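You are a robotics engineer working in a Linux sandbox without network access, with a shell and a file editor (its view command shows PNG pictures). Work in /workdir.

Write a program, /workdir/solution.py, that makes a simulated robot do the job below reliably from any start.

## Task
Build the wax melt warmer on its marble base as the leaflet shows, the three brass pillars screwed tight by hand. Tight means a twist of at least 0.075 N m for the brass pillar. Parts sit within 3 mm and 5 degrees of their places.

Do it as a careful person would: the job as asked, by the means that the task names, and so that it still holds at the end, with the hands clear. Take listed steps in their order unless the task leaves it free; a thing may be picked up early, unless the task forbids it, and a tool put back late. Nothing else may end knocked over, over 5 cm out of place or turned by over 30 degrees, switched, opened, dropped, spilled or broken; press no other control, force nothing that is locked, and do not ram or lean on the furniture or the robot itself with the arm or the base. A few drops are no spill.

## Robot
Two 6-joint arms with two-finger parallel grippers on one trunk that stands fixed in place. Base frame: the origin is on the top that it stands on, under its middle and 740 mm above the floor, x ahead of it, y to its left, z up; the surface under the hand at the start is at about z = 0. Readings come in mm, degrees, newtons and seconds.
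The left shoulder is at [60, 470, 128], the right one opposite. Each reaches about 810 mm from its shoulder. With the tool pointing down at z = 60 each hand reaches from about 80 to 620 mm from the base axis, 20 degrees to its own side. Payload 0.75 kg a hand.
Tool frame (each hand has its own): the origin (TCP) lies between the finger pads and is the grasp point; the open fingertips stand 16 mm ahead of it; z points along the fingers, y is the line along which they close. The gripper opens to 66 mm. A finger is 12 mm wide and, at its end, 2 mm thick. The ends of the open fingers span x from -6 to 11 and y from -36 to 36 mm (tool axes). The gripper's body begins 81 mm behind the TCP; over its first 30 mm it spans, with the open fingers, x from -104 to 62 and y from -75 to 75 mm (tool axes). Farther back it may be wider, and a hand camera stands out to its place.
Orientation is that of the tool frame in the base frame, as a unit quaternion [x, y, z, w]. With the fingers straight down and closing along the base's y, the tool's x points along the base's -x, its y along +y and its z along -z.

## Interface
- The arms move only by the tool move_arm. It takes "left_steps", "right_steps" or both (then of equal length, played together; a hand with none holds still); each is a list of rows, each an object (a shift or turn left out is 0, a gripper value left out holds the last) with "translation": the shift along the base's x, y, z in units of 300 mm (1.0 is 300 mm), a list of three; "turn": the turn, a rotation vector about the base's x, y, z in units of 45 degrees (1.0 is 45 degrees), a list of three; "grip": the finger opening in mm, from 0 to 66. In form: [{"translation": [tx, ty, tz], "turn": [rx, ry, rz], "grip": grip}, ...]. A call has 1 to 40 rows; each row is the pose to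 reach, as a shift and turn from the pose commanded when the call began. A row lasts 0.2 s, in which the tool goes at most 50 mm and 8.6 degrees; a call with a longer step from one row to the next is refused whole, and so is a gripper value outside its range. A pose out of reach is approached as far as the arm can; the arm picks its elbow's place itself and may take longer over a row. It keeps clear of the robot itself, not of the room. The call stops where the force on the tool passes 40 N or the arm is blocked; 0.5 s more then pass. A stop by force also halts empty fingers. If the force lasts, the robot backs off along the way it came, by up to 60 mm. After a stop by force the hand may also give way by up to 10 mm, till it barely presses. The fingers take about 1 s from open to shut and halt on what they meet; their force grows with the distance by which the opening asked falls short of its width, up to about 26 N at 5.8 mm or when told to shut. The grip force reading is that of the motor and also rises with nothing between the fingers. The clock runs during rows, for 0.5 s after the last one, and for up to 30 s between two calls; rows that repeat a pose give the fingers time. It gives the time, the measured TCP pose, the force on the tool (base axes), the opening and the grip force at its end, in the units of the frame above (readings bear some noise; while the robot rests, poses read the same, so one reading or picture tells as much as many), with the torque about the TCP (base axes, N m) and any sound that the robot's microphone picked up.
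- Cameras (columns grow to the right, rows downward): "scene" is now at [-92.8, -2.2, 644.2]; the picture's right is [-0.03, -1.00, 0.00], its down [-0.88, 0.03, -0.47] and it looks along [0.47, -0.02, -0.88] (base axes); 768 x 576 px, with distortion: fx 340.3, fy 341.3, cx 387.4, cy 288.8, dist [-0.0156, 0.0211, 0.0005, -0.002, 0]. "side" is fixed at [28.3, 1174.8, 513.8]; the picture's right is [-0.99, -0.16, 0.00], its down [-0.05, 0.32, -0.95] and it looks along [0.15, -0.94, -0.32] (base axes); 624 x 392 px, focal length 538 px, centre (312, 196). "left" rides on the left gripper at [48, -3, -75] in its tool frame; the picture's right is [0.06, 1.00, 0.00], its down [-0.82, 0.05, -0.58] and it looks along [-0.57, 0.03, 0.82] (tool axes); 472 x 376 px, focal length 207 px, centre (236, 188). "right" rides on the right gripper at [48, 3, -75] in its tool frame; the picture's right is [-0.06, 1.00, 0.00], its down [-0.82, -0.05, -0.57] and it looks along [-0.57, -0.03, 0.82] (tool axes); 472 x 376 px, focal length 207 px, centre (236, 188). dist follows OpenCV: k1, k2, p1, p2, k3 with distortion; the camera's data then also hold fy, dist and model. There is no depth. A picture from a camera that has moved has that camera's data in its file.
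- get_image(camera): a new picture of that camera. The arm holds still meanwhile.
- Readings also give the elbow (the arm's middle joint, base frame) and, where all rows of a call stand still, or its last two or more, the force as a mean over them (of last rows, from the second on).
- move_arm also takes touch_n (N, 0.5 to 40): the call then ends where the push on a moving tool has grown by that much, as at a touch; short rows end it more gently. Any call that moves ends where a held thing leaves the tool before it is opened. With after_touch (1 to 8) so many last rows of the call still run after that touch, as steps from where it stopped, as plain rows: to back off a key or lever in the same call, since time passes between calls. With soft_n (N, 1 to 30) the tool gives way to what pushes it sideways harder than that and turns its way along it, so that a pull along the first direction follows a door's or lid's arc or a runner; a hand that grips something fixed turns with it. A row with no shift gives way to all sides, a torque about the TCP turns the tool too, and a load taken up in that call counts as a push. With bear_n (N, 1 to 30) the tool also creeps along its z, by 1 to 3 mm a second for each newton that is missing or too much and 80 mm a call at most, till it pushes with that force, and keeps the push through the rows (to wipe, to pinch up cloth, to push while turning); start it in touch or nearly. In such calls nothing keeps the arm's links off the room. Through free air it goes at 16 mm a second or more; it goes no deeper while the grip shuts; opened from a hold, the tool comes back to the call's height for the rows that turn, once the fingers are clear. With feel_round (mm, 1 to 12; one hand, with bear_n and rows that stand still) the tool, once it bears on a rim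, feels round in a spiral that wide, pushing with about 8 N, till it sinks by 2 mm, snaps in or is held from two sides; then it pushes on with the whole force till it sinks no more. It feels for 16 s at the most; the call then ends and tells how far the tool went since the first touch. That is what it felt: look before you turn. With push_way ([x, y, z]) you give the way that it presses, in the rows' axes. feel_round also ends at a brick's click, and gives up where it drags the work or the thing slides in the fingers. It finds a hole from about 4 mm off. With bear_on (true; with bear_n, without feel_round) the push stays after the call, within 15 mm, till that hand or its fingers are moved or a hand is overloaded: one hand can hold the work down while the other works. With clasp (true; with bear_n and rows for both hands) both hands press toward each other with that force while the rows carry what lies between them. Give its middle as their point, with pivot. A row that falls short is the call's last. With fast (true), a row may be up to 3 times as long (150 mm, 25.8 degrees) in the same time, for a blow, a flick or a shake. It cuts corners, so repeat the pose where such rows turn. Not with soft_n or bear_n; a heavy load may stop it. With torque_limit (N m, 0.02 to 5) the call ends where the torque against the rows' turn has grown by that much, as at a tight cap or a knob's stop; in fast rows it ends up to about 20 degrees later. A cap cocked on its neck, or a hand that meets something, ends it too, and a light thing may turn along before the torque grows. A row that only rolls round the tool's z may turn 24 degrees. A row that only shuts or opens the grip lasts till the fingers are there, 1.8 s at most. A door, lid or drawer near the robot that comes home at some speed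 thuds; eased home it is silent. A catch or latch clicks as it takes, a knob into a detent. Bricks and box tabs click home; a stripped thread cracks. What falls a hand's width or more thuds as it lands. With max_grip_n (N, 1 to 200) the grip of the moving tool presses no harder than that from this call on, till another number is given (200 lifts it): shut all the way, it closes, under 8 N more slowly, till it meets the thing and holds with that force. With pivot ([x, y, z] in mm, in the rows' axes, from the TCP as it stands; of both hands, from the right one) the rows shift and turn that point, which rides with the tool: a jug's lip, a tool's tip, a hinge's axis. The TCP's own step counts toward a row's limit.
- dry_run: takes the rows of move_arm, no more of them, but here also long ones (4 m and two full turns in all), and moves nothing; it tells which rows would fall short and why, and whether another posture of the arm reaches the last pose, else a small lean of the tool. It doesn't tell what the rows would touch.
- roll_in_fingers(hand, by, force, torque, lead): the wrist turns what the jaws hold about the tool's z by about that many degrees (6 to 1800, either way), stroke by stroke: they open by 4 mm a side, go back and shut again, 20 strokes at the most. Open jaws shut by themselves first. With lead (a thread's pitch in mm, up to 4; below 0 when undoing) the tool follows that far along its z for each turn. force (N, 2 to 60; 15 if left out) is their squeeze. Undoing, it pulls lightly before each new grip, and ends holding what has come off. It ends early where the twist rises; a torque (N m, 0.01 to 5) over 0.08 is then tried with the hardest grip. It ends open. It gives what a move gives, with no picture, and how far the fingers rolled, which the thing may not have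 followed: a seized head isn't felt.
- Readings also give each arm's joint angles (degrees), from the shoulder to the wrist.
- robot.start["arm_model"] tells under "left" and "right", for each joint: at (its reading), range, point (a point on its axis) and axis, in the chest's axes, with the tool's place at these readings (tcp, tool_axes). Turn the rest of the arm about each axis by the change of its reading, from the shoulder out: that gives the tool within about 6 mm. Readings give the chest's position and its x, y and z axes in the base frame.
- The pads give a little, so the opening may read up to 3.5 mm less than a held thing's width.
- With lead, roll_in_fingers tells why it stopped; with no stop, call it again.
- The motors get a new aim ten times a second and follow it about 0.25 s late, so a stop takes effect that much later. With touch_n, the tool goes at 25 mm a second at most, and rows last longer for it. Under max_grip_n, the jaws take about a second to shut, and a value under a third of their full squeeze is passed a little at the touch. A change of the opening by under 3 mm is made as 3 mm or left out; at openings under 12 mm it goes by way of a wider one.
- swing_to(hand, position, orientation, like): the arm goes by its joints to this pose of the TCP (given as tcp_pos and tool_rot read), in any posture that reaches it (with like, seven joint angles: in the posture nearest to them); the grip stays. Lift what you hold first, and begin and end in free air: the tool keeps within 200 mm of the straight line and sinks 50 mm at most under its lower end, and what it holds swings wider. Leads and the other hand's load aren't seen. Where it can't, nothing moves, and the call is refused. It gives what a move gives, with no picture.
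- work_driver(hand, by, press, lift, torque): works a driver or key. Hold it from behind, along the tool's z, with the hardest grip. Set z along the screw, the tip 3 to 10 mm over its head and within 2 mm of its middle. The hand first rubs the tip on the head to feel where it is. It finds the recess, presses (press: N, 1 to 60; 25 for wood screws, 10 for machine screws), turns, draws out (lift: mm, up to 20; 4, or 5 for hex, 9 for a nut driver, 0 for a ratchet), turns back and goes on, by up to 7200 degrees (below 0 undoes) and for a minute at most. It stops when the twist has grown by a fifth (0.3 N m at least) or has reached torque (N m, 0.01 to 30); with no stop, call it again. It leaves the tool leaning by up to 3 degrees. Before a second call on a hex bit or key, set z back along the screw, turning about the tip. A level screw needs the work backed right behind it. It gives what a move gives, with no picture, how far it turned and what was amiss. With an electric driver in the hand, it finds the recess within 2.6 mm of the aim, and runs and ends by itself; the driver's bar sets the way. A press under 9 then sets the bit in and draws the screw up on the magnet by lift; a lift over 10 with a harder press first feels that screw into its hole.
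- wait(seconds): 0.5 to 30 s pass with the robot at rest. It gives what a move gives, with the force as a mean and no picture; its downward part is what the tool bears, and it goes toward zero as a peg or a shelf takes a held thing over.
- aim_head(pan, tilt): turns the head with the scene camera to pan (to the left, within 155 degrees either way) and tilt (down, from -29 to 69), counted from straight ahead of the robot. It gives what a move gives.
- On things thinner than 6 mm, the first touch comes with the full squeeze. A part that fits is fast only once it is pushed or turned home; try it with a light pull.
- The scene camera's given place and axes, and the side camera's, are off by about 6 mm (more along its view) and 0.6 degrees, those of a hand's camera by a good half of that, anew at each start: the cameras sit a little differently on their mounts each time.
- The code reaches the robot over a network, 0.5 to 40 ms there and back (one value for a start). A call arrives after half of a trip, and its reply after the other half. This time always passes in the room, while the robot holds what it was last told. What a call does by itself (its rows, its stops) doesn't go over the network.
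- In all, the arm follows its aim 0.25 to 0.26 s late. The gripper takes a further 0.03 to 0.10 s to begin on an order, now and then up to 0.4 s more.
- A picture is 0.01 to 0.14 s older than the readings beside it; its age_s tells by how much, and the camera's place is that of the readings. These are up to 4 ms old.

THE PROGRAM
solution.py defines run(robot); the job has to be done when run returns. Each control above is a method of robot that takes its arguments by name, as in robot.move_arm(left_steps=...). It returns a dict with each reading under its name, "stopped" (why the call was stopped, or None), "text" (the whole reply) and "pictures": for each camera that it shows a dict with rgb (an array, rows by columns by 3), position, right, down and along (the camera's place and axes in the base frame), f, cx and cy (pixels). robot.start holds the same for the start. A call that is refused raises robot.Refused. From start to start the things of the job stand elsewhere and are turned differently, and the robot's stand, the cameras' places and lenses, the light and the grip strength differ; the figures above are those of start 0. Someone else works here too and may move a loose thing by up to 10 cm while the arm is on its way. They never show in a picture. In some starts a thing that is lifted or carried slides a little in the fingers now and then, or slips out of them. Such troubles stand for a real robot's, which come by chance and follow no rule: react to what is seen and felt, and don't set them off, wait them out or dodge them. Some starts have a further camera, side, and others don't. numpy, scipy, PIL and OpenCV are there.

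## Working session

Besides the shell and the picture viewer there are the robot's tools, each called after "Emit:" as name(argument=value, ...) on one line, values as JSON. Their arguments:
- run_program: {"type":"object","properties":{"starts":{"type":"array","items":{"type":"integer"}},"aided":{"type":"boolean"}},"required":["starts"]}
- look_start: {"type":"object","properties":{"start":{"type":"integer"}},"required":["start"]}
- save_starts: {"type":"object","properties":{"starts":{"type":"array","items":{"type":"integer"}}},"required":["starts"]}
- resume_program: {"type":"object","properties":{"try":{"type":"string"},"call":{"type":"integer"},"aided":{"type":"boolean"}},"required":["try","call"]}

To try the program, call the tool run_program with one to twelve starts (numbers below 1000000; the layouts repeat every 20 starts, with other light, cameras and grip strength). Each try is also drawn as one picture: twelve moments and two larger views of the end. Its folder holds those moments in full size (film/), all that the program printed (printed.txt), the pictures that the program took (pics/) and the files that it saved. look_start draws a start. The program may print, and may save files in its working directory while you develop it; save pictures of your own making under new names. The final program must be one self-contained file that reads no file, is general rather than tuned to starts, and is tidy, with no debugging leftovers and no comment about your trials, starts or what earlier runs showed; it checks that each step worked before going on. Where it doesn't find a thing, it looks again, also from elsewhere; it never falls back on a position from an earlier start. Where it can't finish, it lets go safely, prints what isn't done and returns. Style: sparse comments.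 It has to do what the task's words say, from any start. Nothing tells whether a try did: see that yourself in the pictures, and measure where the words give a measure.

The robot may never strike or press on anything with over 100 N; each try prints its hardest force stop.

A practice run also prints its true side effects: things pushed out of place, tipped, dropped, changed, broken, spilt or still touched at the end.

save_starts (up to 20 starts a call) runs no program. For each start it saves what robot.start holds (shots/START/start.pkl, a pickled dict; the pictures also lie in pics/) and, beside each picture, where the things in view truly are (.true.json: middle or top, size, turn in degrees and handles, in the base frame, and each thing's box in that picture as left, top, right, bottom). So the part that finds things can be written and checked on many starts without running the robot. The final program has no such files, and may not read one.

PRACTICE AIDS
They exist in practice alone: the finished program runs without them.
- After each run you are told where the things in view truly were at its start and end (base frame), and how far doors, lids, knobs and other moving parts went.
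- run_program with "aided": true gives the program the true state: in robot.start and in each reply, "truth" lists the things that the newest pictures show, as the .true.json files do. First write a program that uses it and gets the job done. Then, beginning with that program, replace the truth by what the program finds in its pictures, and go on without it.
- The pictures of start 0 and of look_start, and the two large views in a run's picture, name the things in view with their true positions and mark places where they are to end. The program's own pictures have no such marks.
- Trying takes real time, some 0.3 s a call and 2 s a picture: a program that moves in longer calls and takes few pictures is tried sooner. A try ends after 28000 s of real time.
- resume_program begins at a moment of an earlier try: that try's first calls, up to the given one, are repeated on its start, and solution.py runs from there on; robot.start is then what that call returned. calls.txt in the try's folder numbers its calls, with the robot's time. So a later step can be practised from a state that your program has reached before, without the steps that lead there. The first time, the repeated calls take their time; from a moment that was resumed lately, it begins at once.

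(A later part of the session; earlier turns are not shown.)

```bash
cd /workdir && wc -l src/*.py dbg.py && cat src/f_job.py
```

```text
  106 src/a_kin.py
  204 src/b_vision.py
  102 src/c_models.py
  214 src/d_arm.py
   66 src/e_scene.py
  664 src/f_job.py
  112 dbg.py
 1468 total


# ---- The job ----

TRACKING = (3, 3, 3, 0.6, 0.6, 2)
PADS = (2.4, 0, 10)


class Room:
    """Distances from balls to groups of convex pieces. The first group is the robot, which keeps a margin of its own."""

    def __init__(self, groups):
        planes = [piece.planes @ inv(T) for group in groups for piece, T in group]
        self.planes, self.margins = np.vstack(planes), np.eye(len(groups))[0] * 15
        self.pieces, self.groups = (np.cumsum([0] + [len(p) for p in parts[:-1]]) for parts in (planes, groups))

    def gaps(self, T, balls):
        d = apply(T, balls[:, :3]) @ self.planes[:, :3].T + self.planes[:, 3]
        return np.minimum.reduceat((np.maximum.reduceat(d, self.pieces, axis=1) - balls[:, 3:]).min(0), self.groups) - self.margins


def level(T, z=0.0):
    return flat(T[0, 3], T[1, 3], z, heading(T[:, 0]))


def grasp_of(height, direction, tilt, pads=PADS):
    """The tool in a thing's frame."""
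    R = rz(direction) @ ry(-tilt) @ DOWN
    return pose(R, UP * (height - 10 + 0.08 * abs(tilt)) - R @ pads)


def turns(seat, step):
    return [seat @ flat(0, 0, 0, a) for a in range(0, 360, step)]


def vacant(parent, seats):
    return [seat for seat in seats if all(norm(gap(seat, thing.local)[:2]) > 10 for thing in parent.children)]


def crown_shift(view, pillar, across):
    """How far along its axis a pillar's top must be moved to look as it did when it was gripped."""
    shifts = np.array([[z, y] for z in np.arange(-17, 4, 0.25) for y in np.arange(-1.5, 1.6, 0.5)])
    reliefs = view.relief(apply(pillar.T, CROWN) + (shifts @ [pillar.T[:3, 2], across])[:, None])
    likeness = np.corrcoef(pillar.crown, reliefs)[0, 1:]
    return shifts[likeness.argmax(), 0] if likeness.max() > 0.5 else 0.0


def pane_slip(view, pane, pressed):
    """The pose, among those slid and turned between the pads, at which a held pane's three visible corners show best."""
    corners, pad = PANE_CORNERS * np.sign([pane.local[0, 0], 1, 1]), apply(inv(pane.local), PADS)
    shifts = np.array([[x, 0, z] for x in np.arange(-3, 3.1, 0.5) for z in np.arange(-17, 6, 0.5)])
    across = [[-0.45, 0.5, 0.5, -0.45], [0, 0.7, 0.7, 0], [-0.45, 0.5, 0.5, -0.45]]
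    found = []
    for pitch in np.arange(-15, 15.1, 0.5):
        T = pane.T @ pose(ry(pitch), pad) @ flat(0, -pad[1], -pad[2])
        uv = view.pixels(apply(T, corners + shifts[:, None])).reshape(-1, 3, 2, 3, 4, 2)
        amber = sample(view.tint("amber"), uv).mean(3)
        fall = ((amber[:, :, 0] - amber[:, :, 1]) * across).sum(2)
        fall[:, 2] *= uv[:, 1, 1, 2, 0, 1] > uv[:, 2, 0, 0, 0, 1]  # the top corner may hide the bottom one
        score = (fall / (abs(fall) + 0.15)).sum(1) - 0.02 * shifts[:, 0] ** 2 - 0.008 * abs(shifts[:, 2])
        found.append((score.max() - (0.005 if pressed else 0.07) * abs(pitch), T @ flat(*shifts[score.argmax()])))
    return max(found, key=lambda f: f[0])[1]


def presses(thing, depth):
    """Heights to aim at in turn, each with the height under which the thing then counts as down."""
    if depth <= 2:
        return [(0, 2), (-2, 2.8), (-5, 3.5)]
    gentle = [(depth - 5, -9)] if thing.model is PILLAR else []
    return gentle + [(-3, 0.3 * depth), (-7, depth - 2.5 if thing.height < 30 else depth / 2)]


def open_width(thing):
    return min(66.0, thing.width + (10 if thing.model is WAX and thing.parent else 18))


class Job:
    def __init__(self, robot):
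        self.robot = robot
        self.arms = [Arm(robot, "left"), Arm(robot, "right")]
        self.things = make_things()
        self.base = self.things["base"]
        self.all = [thing for root in self.things.values() for thing in root.family()]
        self.fixed, self.head_shift = solids(ROBOT, np.eye(4)), np.zeros(3)
        self.leaflet = None

    # -- Looking --

    def groups(self, skip=()):
        known = [thing for thing in self.all if thing not in skip and not thing.root().lost and not thing.lost]
        return [self.fixed, solids(LEAFLET, self.leaflet)] + [solids(thing.model, thing.T) for thing in known]

    def nearest(self, point):
        return min(self.arms, key=lambda arm: norm(arm.shoulder - point))

    def head_view(self):
        for arm in self.arms:
            self.park(arm)
        view = View(self.robot.get_image(camera="scene")["pictures"]["scene"])
        view.T[:3, 3] += self.head_shift
        return view

    def survey(self):
        """Find all things on the table with the head camera."""
        view = self.head_view()
        self.leaflet = find_leaflet(view)
        for thing in self.things.values():
            thing.lost = True
        for thing in self.things.values():
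            view.solids = sum(self.groups(), [])
            score, T = find_on_table(view, thing)
            if score > 0.2:
                thing.lost = False
                thing.put(level(T))

    def overviews(self, near):
        yield self.head_view()
        for spot in [np.clip(near, [160, -400, 0], [500, 400, 0])] + [np.array([x, y, 0]) for y in (0, 280, -280) for x in (220, 420)]:
            arm = self.nearest(spot)
            self.travel(arm, self.viewpoint(arm, spot, distance=200))
            yield arm.look()

    def find(self, thing):
        """Look for a lost thing in the seats near where it was, then on the table from several places."""
        last = thing.T
        for parent, seat in thing.likely:
            if parent and norm(gap(last, parent.T @ seat)[:2]) < 50:
                thing.put(parent.T @ seat, parent)
                self.seated(None, thing)
                if not thing.lost:
                    return
        thing.likely, best = [], (0.0, None)
        thing.put(level(last))
        for view in self.overviews(last[:3, 3]):
            view.solids = view.solids + sum(self.groups(), [])
            best = max(best, find_on_table(view, thing), key=lambda found: found[0])
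            if best[0] > 0.45:
                break
        if best[0] < 0.15:
            raise Failure("the %s is not to be found" % thing.name)
        thing.lost = False
        thing.put(level(best[1]))

    def sight(self, view, thing, radius, sigma=(5, 5, 1, 0.4, 0.4, 3)):
        """Look for a standing thing, with what is on it, near where it was; if it is there, note its pose."""
        own, model = view.solids, thing.assembly()
        view.solids = own + sum(self.groups(thing.family())[2:], [])
        T = thing.T if thing.parent else level(thing.T)
        if radius:
            _, T = search(view, model, T, radius, 2 + radius / 40, range(-8, 9, 4) if thing.period else [0], blur=2)
        sigma = np.multiply(sigma, [1, 1, 1, 1, 1, 1 if thing.period else 0.01])
        T, share, count = fit(view, model, T, sigma, (10, 7, 5, 3, 2, 2))
        if radius and thing.model is PLATE:
            _, T = search(view, PIN_HOLES + SECTORS, T, 1, 1, range(-60, 60, 2))
            T, share, count = fit(view, model, T, sigma, (4, 3, 2, 2))
        view.solids = own
        if share < 0.55 or count < 20:
            return False
        thing.put(T, thing.parent)
        return True

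    def track(self, view, root, radius, sigma=TRACKING):
        """Sight a thing that stands on the table; if it is gone, it is lost."""
        if not (self.sight(view, root, radius, sigma) or (radius < 45 and self.sight(view, root, 45))):
            root.lost = True
            root.not_at.append(root.T[:2, 3])
            raise Trouble("the %s is not where it was" % root.name)

    def in_hand(self, view, arm, pressed):
        """Measure how the held thing lies in the fingers, where it may have slid, or turned if it was pressed on."""
        thing, frame = arm.children[0], arm.T @ flat(0, 0, 8)
        if not arm.holds(thing):
            raise Trouble("the %s has left the fingers" % thing.name)

        def refit(sigma, drops=(0,)):
            best = (15, thing.T)
            for drop in drops:
                T, share, count = fit(view, thing.model, raised(thing.T, -drop), sigma, (12, 8, 5, 3, 2, 2), frame)
                if share > 0.35 and count > 1.05 * best[0]:
                    best = (count, T)
            thing.put(best[1], arm)

        swing = 3 if pressed else 1.2
        if thing.model is PANE:
            thing.put(pane_slip(view, thing, pressed), arm)
            refit([0.1, 0.5, 0.1, 0.4, 0.1, 0.4])
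        elif thing.model is PILLAR:
            for _ in range(2):
                refit([0.15, 0.5, 0.1, 0.4, swing, 0.4])
                thing.local = thing.local @ flat(0, 0, crown_shift(view, thing, frame[:3, 1]))
        else:
            refit([1, 0.5, 2.5, 0.4, swing, 0.4], (0, 4, 9))
        if thing.model is PLATE:
            score, T = search(view, PIN_HOLES + SECTORS, thing.T, 0, 1, np.arange(-6, 6.1, 0.5))
            thing.put(T if score > 0.1 else thing.T, arm)

    def seated(self, arm, thing):
        """Look whether a thing sits where it was put, first from where this arm is. If not, note where it is or that it is lost."""
        seat, parent, middle = thing.local, thing.parent, flat(0, 0, thing.height / 2)
        for yaw in [None] * bool(arm) + [0, 70, -70]:
            if yaw is not None:
                arm = self.nearest(thing.T[:3, 3])
                self.travel(arm, self.viewpoint(arm, (thing.T @ middle)[:3, 3], yaw))
            view, thing.lost = arm.look(), False
            if parent:
                thing.put(thing.T)
                self.sight(view, parent.root(), 0 if yaw is None else 12, TRACKING)
                thing.put(parent.T @ seat, parent)
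            if self.sight(view, thing, 0, (2, 2, 2, 2, 2, 2)) or self.sight(view, thing, 20, (4, 4, 5, 5, 5, 4)):
                off = gap(seat @ middle, thing.local @ middle)
                good = norm(off[:2]) < (2.3 if thing.model is WAX else 4) and abs(off[2]) < 3.5 and norm(off[3:5]) < 4
                if not parent or (yaw is not None and not good):
                    return not parent
                thing.local = seat
                if good:
                    return True
        thing.lost = True
        return False

    def viewpoint(self, arm, point, yaw=0.0, back=10.0, distance=120.0):
        """A free pose from which the hand's camera sees this point."""
        room, balls = Room(self.groups(arm.children)), self.balls(arm)
        for distance in np.arange(distance, distance + 130, 15):
            T = arm.aim(point, yaw)
            T = arm.eased(T @ pose(np.eye(3), [back, 0, -distance]), point)
            if room.gaps(T, balls).min() > 20:
                break
        return T

    def calibrate(self):
        sightings, miss = [], np.inf
        for arm in self.arms:
            arm.offset, arm.mount = np.zeros(6), arm.finger_mount
        for arm in self.arms:
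            count = 0
            for yaw, back, distance in ((0, 10, 170), (-80, 10, 130), (80, 10, 130), (0, 110, 130), (0, 0, 110)):
                self.travel(arm, self.viewpoint(arm, apply(self.base.T, UP * DECK), yaw, back, distance))
                view, known = arm.look(), self.base.T
                if self.sight(view, self.base, 25 if count else 60, (20, 20, 20, 5, 5, 5)):
                    sightings.append((arm, arm.q, inv(view.T) @ self.base.T))
                    (known, miss), count = calibrate(self.arms, sightings), count + 1
                self.base.put(known)
            if count < 3 or miss > 6:
                raise Trouble("the hands' cameras could not be tuned on the base")

    # -- Moving about --

    def balls(self, arm, opening=None):
        balls = hand_balls(arm.opening if opening is None else opening)
        for thing in arm.children:
            P = np.vstack([piece.P[::1 + len(piece.P) // 24] for piece in thing.model] + [np.outer(range(0, int(thing.height), 15), UP)])
            balls = np.vstack([balls, np.c_[apply(thing.local, P), np.full(len(P), 1.0)]])
        return balls

    def lifted(self, arm, T, dz):
        """T raised; where that is out of reach, tilted about the lowest point of the hand or of what it holds."""
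        T = raised(T, dz)
        return arm.eased(T, apply(T, arm.children[0].local[:3, 3] if arm.children else [0, 0, 16]))

    def travel(self, arm, goal, **options):
        for other in self.arms:
            if other is not arm:
                self.park(other)
        self.cross(arm, goal, **options)

    def cross(self, arm, goal, **options):
        """Up, across at the least height that clears everything, and down."""
        if arm.adrift:
            arm.anchor()
        start, room, balls = arm.T, Room(self.groups(arm.children)), self.balls(arm, max(arm.opening, options.get("grip", 0)))
        low = norm(gap(start, goal)[:2]) < 60 or (arm.children and not any(thing.lost for thing in self.all))
        routes = []
        for z in range(40 if low else 140, 340, 20):
            a, b = (self.lifted(arm, T, z - T[2, 3]) if z > T[2, 3] + 4 else T for T in (start, goal))
            legs = [(start, a), (b, goal)]
            worst = min(room.gaps(T, balls).min() for T in arm.between(a, b, np.linspace(0, 1, 25)))
            ends = min(room.gaps(T, balls).min() for leg in legs for T in arm.between(*leg, [0.25, 0.5, 0.75]))
            routes.append((min(worst, ends + 15), [T for T in (a, b) if T is not start and T is not goal]))
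            if worst > 20:
                break
        arm.move(*max(routes, key=lambda route: route[0])[1], goal, speed=130 if arm.children else 200, **options)

    def park(self, arm):
        goal = arm.aim(arm.shoulder + [230, arm.sign * 20, 130])
        if arm.parked:
            return
        if self.leaflet is None:
            arm.anchor()
            arm.move(goal, speed=200)
        else:
            self.cross(arm, goal)
        arm.parked = True

    def recover(self):
        """Note what has left the fingers, and get clear after a stop."""
        for arm in self.arms:
            for thing in arm.children:
                if not arm.holds(thing):
                    thing.put(level(thing.T))
                    thing.lost = True
            with suppress(Trouble):
                if arm.shut and not arm.children:
                    arm.grip(min(66, arm.opening + 10))
                if arm.adrift:
                    arm.stops.append(arm.T)
                    arm.move(self.lifted(arm, arm.T, 40), speed=60, free=False)

    def persist(self, action, tries):
        for _ in range(tries):
            try:
                for thing in self.all:
                    if thing.lost:
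                        self.find(thing)
                return action()
            except (Trouble, self.robot.Refused) as trouble:
                why = str(trouble)
                self.recover()
        raise Failure(why)

    # -- Choosing an arm and a grasp --

    def effort(self, arm, thing, T, lift, room, balls):
        """What speaks against this tool pose with a straight lift from it; infinite if it cannot be."""
< truncated lines 333-379 >
...(thing.T, thing.T[2, 3]) @ grasp, dz)

        for radius in (45, 12, 12):
            self.travel(arm, goal(clear + 18), grip=opening)
            before = thing.T
            self.track(arm.look(), thing.root(), radius, (5, 5, 1, 0.4, 0.4, 3))
            moved = gap(planned, thing.T)
            if norm(moved[:3]) > 15 or abs(moved[5]) > 8:
                raise Trouble("the %s has moved" % thing.name)
            if norm(gap(before, thing.T)[:2]) < 4:
                break
        if opening < thing.width + 12:
            arm.move(goal(clear), speed=70)
            arm.settle(goal(clear), apply(goal(clear), UP * 16), 1.0, 3)
        arm.move(goal(10), goal(0), speed=70)
        arm.settle(goal(0), apply(goal(0), UP * 8), 1.0, 4)

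    def withdraw(self, arm, thing):
        arm.grip(min(66, thing.width + (6 if thing.model is WAX else 8)))
        arm.move(self.lifted(arm, arm.T, thing.T[2, 3] + thing.height - arm.T[2, 3] + 42), speed=70)

    def pick(self, arm, thing, grasp):
        self.approach(arm, thing, grasp, open_width(thing))
        arm.grip(0, thing.force)
        thing.likely, thing.misses = [(thing.parent, thing.local)], 0
        if not arm.holds(thing):
            arm.grip(open_width(thing))
            arm.move(self.lifted(arm, arm.T, 40), speed=70)
            thing.lost = True
            raise Trouble("the fingers missed the %s" % thing.name)
        aside = apply(inv(arm.T) @ thing.T, UP * thing.grip)[1]
        thing.put(nudge(thing.T, np.r_[-arm.T[:3, 1] * aside, 0, 0, 0]), arm)
        if thing.model is PILLAR:
            thing.crown = arm.look().relief(apply(thing.T, CROWN))
        arm.move(raised(arm.T, 22), speed=50, free=False)
        if not arm.holds(thing):
            raise Trouble("the %s has left the fingers" % thing.name)

    def entry(self, thing, depth, again=0):
        """The point that enters first, the thing's pose at the rim of its seat, and its way in.

        A pane feels for its slot with one corner, and with the other one after a miss."""
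        if thing.model is not PANE:
            return np.zeros(3), flat(0, 0, depth), []
        side = np.sign(thing.local[0, 0]) * (-1) ** again
        corner = np.array([side * 33.7, 0, 0])
        rim = flat(-4 * side, 0, depth) @ pose(ry(5 * side), corner) @ flat(*-corner)
        way = [flat(x * side, y, z) @ rim for x, y, z in ((0, 0, -3), (0, 2, -3), (0, -2, -3), (0, 0, -5), (5.5, 0, -5))]
        return corner, rim, way + [flat(side, 0, depth - 7)]

    def place(self, arm, thing, parent, seat, depth):
        """Lower the held thing into its seat, which is that deep; lift and aim anew while it stays on the rim."""
        def target():
            return parent.T @ seat if parent else seat

        def goal(T):
            return arm.eased(target() @ T @ inv(thing.local), apply(target() @ T, tip))

        def look(pressed):
            view, before = arm.look(), target()
            self.in_hand(view, arm, pressed)
            if parent and thing.model is not PLATE:
                self.track(view, parent.root(), 6)
            if norm(gap(before, target())[:2]) > 12 or lean(goal(np.eye(4)) @ thing.local @ inv(target())) > 3.5:
                raise Trouble("the %s or its place has moved" % thing.name)

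        def off():
            return (inv(target()) @ thing.T)[:3, 3]

        thing.likely, thing.misses = [(parent, seat)] + thing.likely[-1:], thing.misses + 1
        tip, rim, way = self.entry(thing, depth)
        self.travel(arm, goal(raised(rim, 22)))
        look(thing.misses > 1)
        for again, aside in enumerate(((0, 0), (0, 0), (0, 0), (0, 1.5), (0, -1.5), (1.5, 0), (-1.5, 0))):
            tip, rim, way = self.entry(thing, depth, again)
            arm.move(goal(raised(rim, 8)), speed=50)
            look(again)
            over = flat(*aside, 3) @ rim
            arm.move(goal(over), speed=50)
            arm.settle(goal(over), apply(target() @ over, tip), 0.7, 3)
            for dz, left in presses(thing, depth):
                arm.move(*(goal(flat(*aside) @ T) for T in way * (dz == -3) + [flat(0, 0, dz)]), speed=25, free=False)
                down = off()[2] < left
                if down or off()[2] > depth - 1 > 1:
                    break
            if down and thing.model in (WAX, PILLAR):
                look(False)
                down = norm(off()[:2]) < (1.3 if thing.model is WAX else 2) and off()[2] < (4.5 if thing.model is WAX else 3.5)
            if down and arm.holds(thing):
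                return thing.put(target(), parent)
        raise Trouble("the %s does not go in" % thing.name)

    def bring(self, things, parent, seats, depth, tries=14, direct=False):
        """Take one of these things to one of these seats. A pillar on its stud stays in the fingers."""
        def attempt():
            for thing in things:
                if thing.parent is parent and any(np.allclose(thing.local, seat) for seat in seats):
                    return thing
            (_, arm, grasp, seat), thing = min(((self.plan(t, parent, seats), t) for t in things), key=lambda r: r[0][0])
            if not direct and (arm is None or (thing.parent is arm and thing.misses > (0 if thing.model is PLATE else 1))):
                things[:] = [self.relay(things, parent, seats)]
                raise Trouble("the %s needs another grasp" % thing.name)
            if arm is None:
                raise Trouble("the %s is out of reach" % thing.name)
            if thing.parent is not arm:
                if thing.model is PLATE and parent:
                    self.travel(arm, self.lifted(arm, parent.T @ seat @ grasp, 35))
                    self.track(arm.look(), parent, 12)
                self.pick(arm, thing, grasp)
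            things[:] = [thing]
            self.place(arm, thing, parent, seat, depth)
            if thing.model is not PILLAR or parent is not self.base:
                self.withdraw(arm, thing)
                if not self.seated(arm, thing):
                    raise Trouble("the %s does not sit right" % thing.name)
            return thing

        return self.persist(attempt, tries)

    def stations(self, thing):
        """Where a thing can be put down between two grasps, as (parent, seats, depth)."""
        block, stand = self.things["block"], self.things["stand"]
        if thing.model is PILLAR:
            return [(block, turns(seat, 15), HOLE_DEPTH) for seat in vacant(block, HOLES)]
        if thing.model is PANE:
            return [(rack, turns(seat, 180), depth) for rack, seats, depth in ((self.base, CHANNELS, CHANNEL_DEPTH), (stand, SLOTS, SLOT_DEPTH))
                    for seat in vacant(rack, seats)]
        return self.free_spots(thing)

    def free_spots(self, thing):
        spots = [flat(x, y) for x in range(160, 450, 40) for y in range(-200, 210, 40)]
        room, ball = Room(self.groups([thing])), np.array([[0, 0, 10, thing.size]])
        return [(None, turns(T, 30), 2) for T in sorted(spots, key=lambda T: 0.1 * abs(T[1, 3]) - min(60, room.gaps(T, ball).min()))[:6]]

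    def relay(self, things, parent, seats):
        """Put one of these things down where a hand can take it on to one of these seats."""
        best = (np.inf, None, None)
        for thing in things:
            home = thing.T, thing.parent
            for station in self.stations(thing):
                there, _, _, seat = self.plan(thing, *station[:2])
                if seat is not None:
                    thing.put(station[0].T @ seat if station[0] else seat, station[0])
                    onward = self.plan(thing, parent, seats)[0]
                    best = min(best, (there + onward + 50 * (station[0] is not self.base), thing, station), key=lambda r: r[0])
                    thing.put(*home)
        if best[1] is None:
            raise Failure("the %s is out of reach" % things[0].name)
        return self.bring([best[1]], *best[2], tries=8, direct=True)

    # -- Screwing --

    def stroke(self, pillar, arm, tilt):
        """The longest clockwise run of directions in which this arm can hold the pillar."""
        room, balls = Room(self.groups([pillar, self.base])), hand_balls(24)
        foot, best, run = flat(*pillar.T[:3, 3]), [], []
        for direction in arm.azimuth(foot[:3, 3]) + np.arange(150, -151, -5):
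            T = foot @ grasp_of(SCREW_GRIP, direction, tilt)
            run = run + [direction] if arm.reaches(T, 1) and room.gaps(T, balls).min() > 6 else []
            best = max(best, run, key=len)
        return best

    def screw(self, pillar):
        """Run a pillar down in strokes until it seats, twist it as hard as the fingers can, and test the twist."""
        def grasp(direction):
            return grasp_of(SCREW_GRIP, direction, tilt, PADS if tilt else (1.5, 0, 10))

        def hold(direction):
            return flat(*pillar.T[:3, 3]) @ grasp(direction)

        holder = next((arm for arm in self.arms if arm.shut), None)
        options = [(self.stroke(pillar, arm, tilt), arm, tilt) for arm in self.arms for tilt in (0, 10, 18, 26, 34)]
        run, arm, tilt = max(options, key=lambda o: len(o[0]) * (0.3 if o[2] else 1) - 0.2 * o[2] + 3 * (o[1] is holder))
        if len(run) < 8:
            raise Failure("a pillar is out of reach for screwing")
        if arm is not holder:
            if holder:
                self.withdraw(holder, pillar)
            self.approach(arm, pillar, flat(0, 0, 0, -heading(pillar.T[:, 0])) @ grasp(run[0]), 30)
        stage, test, early = 0, 0.09, 0
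        for _ in range(45):
            sweep, step, limit = ((300, 15, 0.05), (30, 5, 0.14), (30, 5, test))[stage]
            now = run[0] + wrap(heading(-arm.T[:, 0]) - run[0] + 150) - 150
            first = min(run[0], max(now, run[-1] + sweep))
            last = max(run[-1], first - sweep)
            arm.grip(24)
            if not tilt and lean(arm.T) < 2:
                arm.roll(arm.command[5] + now - first)
            else:
                arm.move(hold(first), speed=110)
            self.sight(arm.look(), self.base, 4, TRACKING)
            miss = gap(arm.T, hold(first))
            if norm(miss[:2]) > 1.2 or abs(miss[2]) > 5 or norm(miss[3:5]) > 1.2:
                arm.move(hold(first), speed=60)
                arm.settle(hold(first), hold(first)[:3, 3], 0.9, 3)
            arm.relax(0.4, grip=0, max_grip_n=200)
            if arm.opening > pillar.width:
                arm.grip(0)
            if not arm.holds(pillar):
                pillar.lost = True
                raise Trouble("the fingers missed the pillar")
            begun = heading(-arm.T[:, 0])
            if tilt:
                poses = [hold(d) for d in np.linspace(first, last, int((first - last) / min(step, 7)) + 2)[1:]]
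                felt = not arm.follow(poses, free=False, torque_limit=limit)
            else:
                felt = not arm.roll(arm.command[5] + first - last, step, torque_limit=limit)
            pillar.turned += wrap(begun - heading(-arm.T[:, 0]) - 150) + 150
            pillar.local = flat(*pillar.local[:2, 3], DECK + max(0, 3 - pillar.turned / 360))
            if stage == 2 and felt:
                self.withdraw(arm, pillar)
                if not self.seated(arm, pillar):
                    raise Trouble("a pillar does not sit right")
                return
            if stage == 2:
                stage, test = 0, max(0.078, test - 0.006)
            elif stage == 0 and felt and pillar.turned < 900 and early < 4:
                early += 1
            elif felt or stage == 1:
                stage += 1
        raise Trouble("a pillar does not get tight")

    # -- The steps --

    def prepare(self):
        """Find the things, and tune the hands' cameras and the head's on the base."""
        self.head_shift = np.zeros(3)
        self.survey()
        if self.base.lost:
            self.find(self.base)
        self.calibrate()
        base = self.base.T
        self.survey()
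        shift = gap(self.base.T, base)[:3]
        if self.base.lost or norm(shift) > 45:
            raise Trouble("the base has moved")
        for thing in self.things.values():
            thing.put(base if thing is self.base else flat(*shift) @ thing.T)
        self.head_shift, self.leaflet = shift, flat(*shift) @ self.leaflet

    def stack(self, name, below, z, depth):
        thing = self.things[name]
        self.bring([thing], self.things[below], turns(flat(0, 0, z), thing.period or 15), depth)

    def fill(self, model, seats, step, depth):
        """Bring a loose thing of this kind to the vacant seat on the base that is hardest to reach."""
        loose = [thing for thing in self.all if thing.model is model and thing.parent is not self.base]
        seat = max(vacant(self.base, seats), key=lambda s: min(self.plan(t, self.base, turns(s, step))[0] for t in loose))
        return self.bring(loose, self.base, turns(seat, step), depth)

    def add_pillar(self):
        pillar = self.fill(PILLAR, STUDS, 15, STUD_DEPTH)
        seat = pillar.local

        def attempt():
            if pillar.parent is not self.base:
                self.bring([pillar], self.base, turns(seat, 15), STUD_DEPTH)
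            self.screw(pillar)

        self.persist(attempt, 5)

    def steps(self):
        return ([("finding the parts", lambda: self.persist(self.prepare, 4)),
                 ("the teal holder in the brass ring", lambda: self.stack("holder", "base", DECK, 5.5)),
                 ("the night light in the holder", lambda: self.stack("light", "holder", 19, 7))]
                + [("pillar %d screwed tight" % n, self.add_pillar) for n in (1, 2, 3)]
                + [("pane %d in its channel" % n, lambda: self.fill(PANE, CHANNELS, 180, CHANNEL_DEPTH)) for n in (1, 2, 3)]
                + [("the top plate on the pins", lambda: self.stack("plate", "base", DECK + 95, 10)),
                   ("the dish on the collar", lambda: self.stack("dish", "plate", 11, 6)),
                   ("the wax melt in the dish", lambda: self.stack("wax", "dish", 11, 2))])

    def finish(self):
        """Put down whatever is still held, and take the hands away."""
        for thing in self.all:
            thing.lost = False
        for arm in self.arms:
            for thing in list(arm.children):
                for station in self.stations(thing) + self.free_spots(thing):
                    if arm.children:
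                        with suppress(Failure):
                            self.bring([thing], *station, tries=1, direct=True)
            with suppress(Failure):
                self.persist(lambda: self.park(arm), 3)


def run(robot):
    job = Job(robot)
    steps = job.steps()
    try:
        while steps:
            steps[0][1]()
            steps.pop(0)
    except Failure as failure:
        print("Stopped because %s. Not done: %s." % (failure, "; ".join(name for name, _ in steps)))
    job.finish()
```

```bash
cd /workdir && cat src/b_vision.py src/c_models.py
```

```text
# ---- Vision: outlines of known shapes are fitted to colour edges ----

# Weights of red, green and blue (each over the brightness) and of the log brightness.
TINTS = dict(brass=(0, 1, -1, 0), marble=(0, -1, 1, 0), teal=(-1, 1.3, -0.3, 0), red=(1, -1, 0, 0),
             purple=(0.3, -1, 0.7, 0), amber=(1, -1.6, 0.6, 0.1), wood=(1, -1, 0, -0.4),
             black=(0, 0, 0, -0.6), white=(-0.5, -0.7, 1.2, 0), china=(-0.5, -0.7, 1.2, 0.3))


class View:
    def __init__(self, picture, T=None):
        self.rgb = np.asarray(picture["rgb"])
        self.f = np.array([picture["f"], picture.get("fy", picture["f"])])
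        self.c = np.array([picture["cx"], picture["cy"]]) - 0.5
        if picture.get("dist") is not None:
            K = np.array([[self.f[0], 0, self.c[0]], [0, self.f[1], self.c[1]], [0, 0, 1]])
            self.rgb = cv2.undistort(self.rgb, K, np.array(picture["dist"], float))
        axes = np.array([picture["right"], picture["down"], picture["along"]]).T
        self.T = pose(rot(rotvec(axes)), picture["position"]) if T is None else T
        self.solids = []
        self.maps = {}

    def tint(self, name, blur=0.0):
        """How much each pixel has of a tint. The tint "hole" is its difference from what lies around it."""
        if (name, blur) not in self.maps:
            x = cv2.GaussianBlur(self.rgb.astype(np.float32), (0, 0), 0.6)
            if blur:
                m = cv2.GaussianBlur(self.tint(name), (0, 0), blur)
            elif name == "hole":
                d = np.log((x + 12) / (cv2.medianBlur(self.rgb, 31) + np.float32(12)))
                m = np.minimum(np.hypot(d.mean(2), 2 * (d[..., 0] - d[..., 2])), 0.35)
            else:
                y = x.mean(2) + 12
                m = x @ np.float32(TINTS[name][:3]) / y + np.log(y) * TINTS[name][3]
            self.maps[name, blur] = m
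        return self.maps[name, blur]

    def relief(self, P):
        """How sharply the brightness changes at these points."""
        logs = np.log(cv2.GaussianBlur(self.rgb.astype(np.float32), (0, 0), 0.8).mean(2) + 12)
        return sample(np.hypot(*np.gradient(logs)) ** 0.5, self.pixels(P))

    def pixels(self, P):
        C = apply(inv(self.T), P)
        return C[..., :2] / np.maximum(C[..., 2:], 1) * self.f + self.c

    def framed(self, uv):
        return ((uv > 3) & (uv < np.array(self.rgb.shape[1::-1]) - 4)).all(-1)

    def hidden(self, P, solids, tint=None):
        """Which points lie behind one of these (piece, pose) pairs, or before one of this tint."""
        out = np.zeros(len(P), bool)
        clear = 1 - 2.5 / norm(P - self.T[:3, 3], axis=1)
        for piece, T in solids:
            W = inv(T)
            eye = apply(W, self.T[:3, 3])
            rate = (apply(W, P) - eye) @ piece.planes[:, :3].T
            t = (piece.halo - piece.planes @ np.r_[eye, 1]) / np.where(rate == 0, 1e-9, rate)
            enter = np.where(rate < 0, t, 0).max(1)
            out |= enter < np.minimum(np.where(rate >= 0, t, 9).min(1), 9 if tint and piece.tint == tint else clear)
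        return out


class Piece:
    """The convex hull of some points. Its outline counts in a range of heights, and where it lies within another's."""

    def __init__(self, points, tint=None, sign=1, solid=True, heights=(-1e9, 1e9), within=None, halo=0.5):
        self.P, self.tint, self.sign, self.within, self.halo = points, tint, sign, within, halo
        self.heights = np.array(heights)
        self.planes = np.unique(ConvexHull(points).equations.round(4), axis=0) if solid else None

    def at(self, T):
        piece = copy.copy(self)
        piece.P, piece.heights = apply(T, self.P), self.heights + T[2, 3]
        piece.within = None if self.within is None else apply(T, self.within)
        piece.planes = None if self.planes is None else self.planes @ inv(T)
        return piece


def lathe(*profile, at=(0, 0), n=48):
    a = np.arange(n) * 2 * np.pi / n
    unit = np.c_[np.cos(a), np.sin(a)] * (1 + (np.pi / n) ** 2 / 3)
    return np.vstack([np.c_[unit * r + at, np.full(n, z)] for r, z in profile])


def box(xs, ys, zs):
    return np.array([[x, y, z] for x in xs for y in ys for z in zs], float)


def solids(model, T):
    return [(piece, T) for piece in model if piece.planes is not None]


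def sample(image, uv):
    return map_coordinates(image, [uv[..., 1].ravel(), uv[..., 0].ravel()], order=1, mode="nearest").reshape(uv.shape[:-1])


def silhouette(view, P):
    uv = view.pixels(P)
    k = cv2.convexHull(uv.astype(np.float32), returnPoints=False)[:, 0]
    side = np.roll(uv[k], -1, 0) - uv[k]
    length = norm(side, axis=1) + 1e-9
    return k, uv[k], length, side[:, ::-1] * [1, -1] / length[:, None]


def outline(view, model, T, spacing=3.0, masked=True):
    """For each piece: points of its visible outline (in the thing's frame) and their normals in the picture."""
    out = []
    for piece in model:
        if not piece.tint:
            continue
        world = apply(T, piece.P)
        k, _, length, normal = silhouette(view, world)
        ends = np.r_[0, np.cumsum(length)]
        along = np.arange(spacing / 2, ends[-1], max(spacing, ends[-1] / 800))
        i = np.searchsorted(ends, along) - 1
        depth = np.maximum(apply(inv(view.T), world[k])[:, 2], 1)
        a = (along - ends[i]) / length[i]
        a = (a * depth[i] / (a * depth[i] + (1 - a) * np.roll(depth, -1)[i]))[:, None]
        P = piece.P[k[i]] * (1 - a) + piece.P[np.roll(k, -1)[i]] * a
        world = apply(T, P)
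        uv = view.pixels(world)
        ok = (P[:, 2] > piece.heights[0]) & (P[:, 2] < piece.heights[1])
        others = [s for s in solids(model, T) if s[0] is not piece] + (view.solids if masked else [])
        ok[ok] = ~view.hidden(world[ok], others, piece.planes is not None and piece.tint)
        if masked:
            ok &= view.framed(uv)
        if piece.within is not None:
            _, corner, _, out_of = silhouette(view, apply(T, piece.within))
            ok &= (uv @ out_of.T - (corner * out_of).sum(1)).max(1) < 0
        if ok.any():
            out.append((piece, P[ok], normal[i[ok]] * piece.sign))
    return out


def edges(view, tint, uv, normal, reach):
    """Offset along each normal, and strength, of the nearest fall in this tint within each point's reach."""
    t = np.arange(-np.ceil(reach.max()) - 1.5, np.ceil(reach.max()) + 1.6, 0.5)
    line = uv[:, None] + t[:, None] * normal[:, None]
    across = (normal[:, ::-1] * [1, -1])[:, None]
    profile = sum(sample(view.tint(tint), line + s * across) for s in (-1, 0, 1)) / 3
    fall = profile[:, :-4] - profile[:, 4:]
    before, here, after, t = fall[:, :-2], fall[:, 1:-1], fall[:, 2:], t[3:-3]
    far = abs(t) / reach[:, None]
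    peaks = np.where((here >= before) & (here > after) & (far <= 1), np.maximum(here, 0), 0)
    best = np.arange(len(uv)), np.argmax(np.sqrt(peaks) * (1 - 0.5 * far ** 2), 1)
    a, b, c = before[best], here[best], after[best]
    return t[best[1]] + 0.25 * np.clip((a - c) / np.minimum(a - 2 * b + c, -1e-6), -1, 1), peaks[best]


def search(view, model, T, radius, step, yaws=(0,), blur=1.5):
    """The best place for the outline among level shifts and turns of T, and its score."""
    g = np.arange(-round(radius / step), round(radius / step) + 1) * step
    shifts = np.array([[x, y, 0] for x in g for y in g if np.hypot(x, y) <= radius + step / 2])
    best = (-1.0, T)
    for yaw in yaws:
        turned = nudge(T, [0, 0, 0, 0, 0, yaw])
        total, count = np.zeros(len(shifts)), 1
        for piece, P, normal in outline(view, model, turned, 5, masked=False):
            uv = view.pixels(apply(turned, P) + shifts[:, None])
            m = view.tint(piece.tint, blur)
            fall = sample(m, uv - normal * blur) - sample(m, uv + normal * blur)
            total += (np.maximum(fall / (abs(fall) + 0.08), -0.4) * view.framed(uv)).sum(1)
            count += len(P)
        i = np.argmax(total)
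        if total[i] / count > best[0]:
            best = (total[i] / count, nudge(turned, np.r_[shifts[i], 0, 0, 0]))
    return best


def fit(view, model, T, sigma, reaches=(6, 4, 3, 2, 2), frame=None):
    """Refine a pose whose doubt in a frame is sigma. Gives it, the share of the outline that matches, and the count."""
    x, prior = np.zeros(7), np.diag(np.r_[sigma, 0.3] ** -2.0)
    frame = T if frame is None else frame
    local = inv(frame) @ T

    def moved(x):
        return frame @ pose(rot(x[3:6]), x[:3]) @ local

    for widest in reaches:
        parts = outline(view, model, moved(x))
        if not parts:
            return T, 0.0, 0
        P, normal = (np.concatenate([part[i] for part in parts]) for i in (1, 2))
        tints = np.concatenate([[piece.tint] * len(points) for piece, points, _ in parts])

        def across(x):
            return (view.pixels(apply(moved(x), P)) * normal).sum(1) + x[6]

        J = np.array([across(x + d) - across(x) for d in np.eye(7) * 0.02]).T / 0.02
        doubt = norm(J[:, :6] * sigma, axis=1)
        reach = np.maximum(2, widest * doubt / doubt.max())
        uv, offset, strength = view.pixels(apply(moved(x), P)), np.zeros(len(P)), np.zeros(len(P))
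        for tint in set(tints):
            k = tints == tint
            offset[k], strength[k] = edges(view, tint, uv[k], normal[k], reach[k])
        target = across(x) - x[6] + offset
        for tolerance in (0.5, 0.35, 0.25):
            miss = across(x) - target
            weight = np.clip(strength / 0.1, 0, 1) * (strength > 0.03) / (1 + (miss / (tolerance * reach)) ** 2) ** 2
            x = x - np.linalg.solve(J.T @ (J * weight[:, None]) + prior, J.T @ (weight * miss) + prior @ x)
    good = (strength > 0.03) & (abs(across(x) - target) < 1.2)
    return moved(x), good.mean(), good.sum()


# ---- The things, each with its origin in the middle of its underside ----

DECK, SLOT_R, STUD_R = 18.0, 39.0, 56.0
THIRDS = (0, 120, 240)
HOLES, SLOTS = ([flat(0, y, z) for y in (-50, 0, 50)] for z in (6, 10))
STUDS = [flat(0, 0, 0, a) @ flat(STUD_R, 0, DECK + 3) for a in THIRDS]
CHANNELS = [flat(0, 0, 0, a + 60) @ flat(SLOT_R, 0, DECK, 90) for a in THIRDS]
STUD_DEPTH, CHANNEL_DEPTH, HOLE_DEPTH, SLOT_DEPTH = 7.0, 12.0, 16.0, 14.0
SCREW_GRIP = 59.0


def rim(r, z, tint, sign=1, at=(0, 0), n=48):
    return Piece(lathe((r, z), at=at, n=n), tint, sign, solid=False)


def sector(r0, r1, z0, z1, angle):
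    return np.array([rz(angle + a) @ [r, 0, z] for a in (-15, 15) for r in (r0, r1 / np.cos(np.radians(15))) for z in (z0, z1)])


BASE = ([Piece(box((SLOT_R - 4.5, SLOT_R + 4.5), (-37, 37), (DECK, 30)) @ rz(a + 60).T, "brass") for a in THIRDS]
        + [Piece(lathe((26.75, DECK), (26.75, 23.2)), "brass", halo=-1.5),
           Piece(lathe((70, 0), (70, DECK - 1.3), (68.7, DECK)), "marble", halo=-1.5),
           Piece(lathe((24.6, 23.2)), "brass", -1, False, within=lathe((23.6, DECK)))])
HOLDER = [rim(22.5, 26, "teal"), Piece(lathe((23, 0), (23, 25.5)), halo=0.2)]
LIGHT = [rim(17.9, 16, "red"), Piece(lathe((19, 0), (19, 16)), halo=0.2)]
PILLAR = [Piece(lathe((6.5, 0), (6.5, 95), n=24), "brass", halo=1.0), Piece(lathe((3, 95), (3, 101), (1, 105), n=8))]
CROWN = lathe(*[(r, z) for z in range(86, 105) for r in (1, 2.5, 4, 5.5) if r < 3 or z < 96], n=10)
PANE = [Piece(box((-33.7, 33.7), (-1.5, 1.5), (0, 76)), "amber")]
PANE_CORNERS = np.array([[x + d * step, y, z] for x, z, step in ((-33.7, 76, -1.2), (33.7, 76, 0.6), (33.7, 0, 1.2))
                         for d in (-3, -1.5, -0.6, 0.6, 1.5, 3) for y in (-3.3, -0.5, 0.5, 3.3)])
LEANING_PANE = [Piece(PANE[0].P, halo=2.0)]
PIN_HOLES = [rim(3.9, 5.8, "hole", 1, rz(a)[:2, 0] * STUD_R, 16) for a in THIRDS]
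SECTORS = [Piece(sector(25.5, r, 0, z, a), halo=0) for r, z in ((67, 5), (27, 16.5)) for a in range(0, 360, 30)]
PLATE = [Piece(lathe((67.3, 0), (67.3, 5)), "black", solid=False), rim(24.85, 16.5, "white", -1)] + PIN_HOLES + SECTORS
DISH = [rim(30, 22.4, "china"), Piece(lathe((24, 0), (30, 6.5), (30, 22)), halo=-0.5)]
WAX = [Piece(lathe((15.5, 0), (16.6, 17.6), (9, 20)), "purple")]
BLOCK = [Piece(box((-20.7, 20.7), (-74.8, 74.8), (0, 22)), "wood", halo=-1)]
STAND = ([Piece(box((-45, 45), (-75, 75), (0, 10)), "wood", halo=-1)]
         + [Piece(box((-40, 40), (-6, 6), (0, SLOT_DEPTH)), halo=0).at(slot) for slot in SLOTS])
LEAFLET = [Piece(np.array([[x, y, z] for y in (-210, 210) for x, z in ((0, 0), (193, 265), (196, 263), (4, 0))]),
                 "white", heights=(-1, 70))]
FINGER = np.array([[17.09, 21.69, -31.04], [7.7, 0.66, 15.85], [-1.62, -0.07, 13.88], [-22.1, 5.66, -42.42],
                   [19, 45, -50], [19, 45, -66], [-30, 8, -66], [-30, 45, -66]])
ROBOT = ([Piece(lathe((105, 0), (105, 20), at=(60, y), n=12)) for y in (-470, 470)]
         + [Piece(lathe((70, 0), (70, 150), at=(60, y), n=12)) for y in (-470, 470)]
         + [Piece(np.vstack([lathe((50, 0), (50, 80), n=12), lathe((25, 640), at=(-150, 0), n=12)]))])


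def fingers(opening):
    return [Piece((FINGER + [0, opening / 2, 0]) * [1, side, 1], halo=1.0) for side in (1, -1)]


def finger_edges(opening):
    return [Piece(piece.P[:4], "black", solid=False, heights=(-25, 20)) for piece in fingers(opening)]


def hand_balls(opening):
    """Balls (x, y, z, radius) that cover the hand, in the tool frame."""
    finger = [(2, 2, 11, 5), (2, 5, 0, 8), (7, 11, -20, 9), (-9, 9, -20, 9), (10, 20, -45, 12), (-14, 18, -45, 12),
              (8, 28, -70, 14), (-14, 28, -70, 14)]
    balls = [(x, side * (y + opening / 2), z, r) for x, y, z, r in finger for side in (1, -1)]
    balls += [(x, y, -98, 18) for x in (-15, 15) for y in (-50, -25, 0, 25, 50)]
    return np.array(balls + [(48, 0, -78, 14), (-88, 10, -110, 19), (-88, -10, -110, 19), (-55, 0, -125, 22),
                             (0, 0, -145, 45), (0, 0, -200, 45)], float)


class Thing:
    """A thing that stands on the table, sits on another thing or is held by an arm."""

    def __init__(self, name, model, colour, size, period=None, width=0.0, grip=0.0, force=200):
        self.name, self.model, self.colour, self.size, self.period = name, model, np.array(colour), size, period
        self.width, self.grip, self.force = width, grip, force
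        self.height = max(piece.P[:, 2].max() for piece in model)
        self.parent, self.local, self.children = None, np.eye(4), []
        self.lost, self.likely, self.not_at = False, [], []
        self.misses, self.turned, self.crown = 0, 0.0, None

    @property
    def T(self):
        return self.parent.T @ self.local if self.parent else self.local

    def put(self, T, parent=None):
        if self.parent:
            self.parent.children.remove(self)
        if parent:
            parent.children.append(self)
        self.parent, self.local = parent, inv(parent.T) @ T if parent else T

    def family(self):
        return [self] + [thing for child in self.children for thing in child.family()]

    def assembly(self):
        return self.model + [piece.at(child.local) for child in self.children
                             for piece in (LEANING_PANE if self.model is BASE and child.model is PANE else child.assembly())]

    def root(self):
        return self.parent.root() if isinstance(self.parent, Thing) else self

    def yaws(self, step):
        return np.arange(0, self.period, step) if self.period else [0]
```

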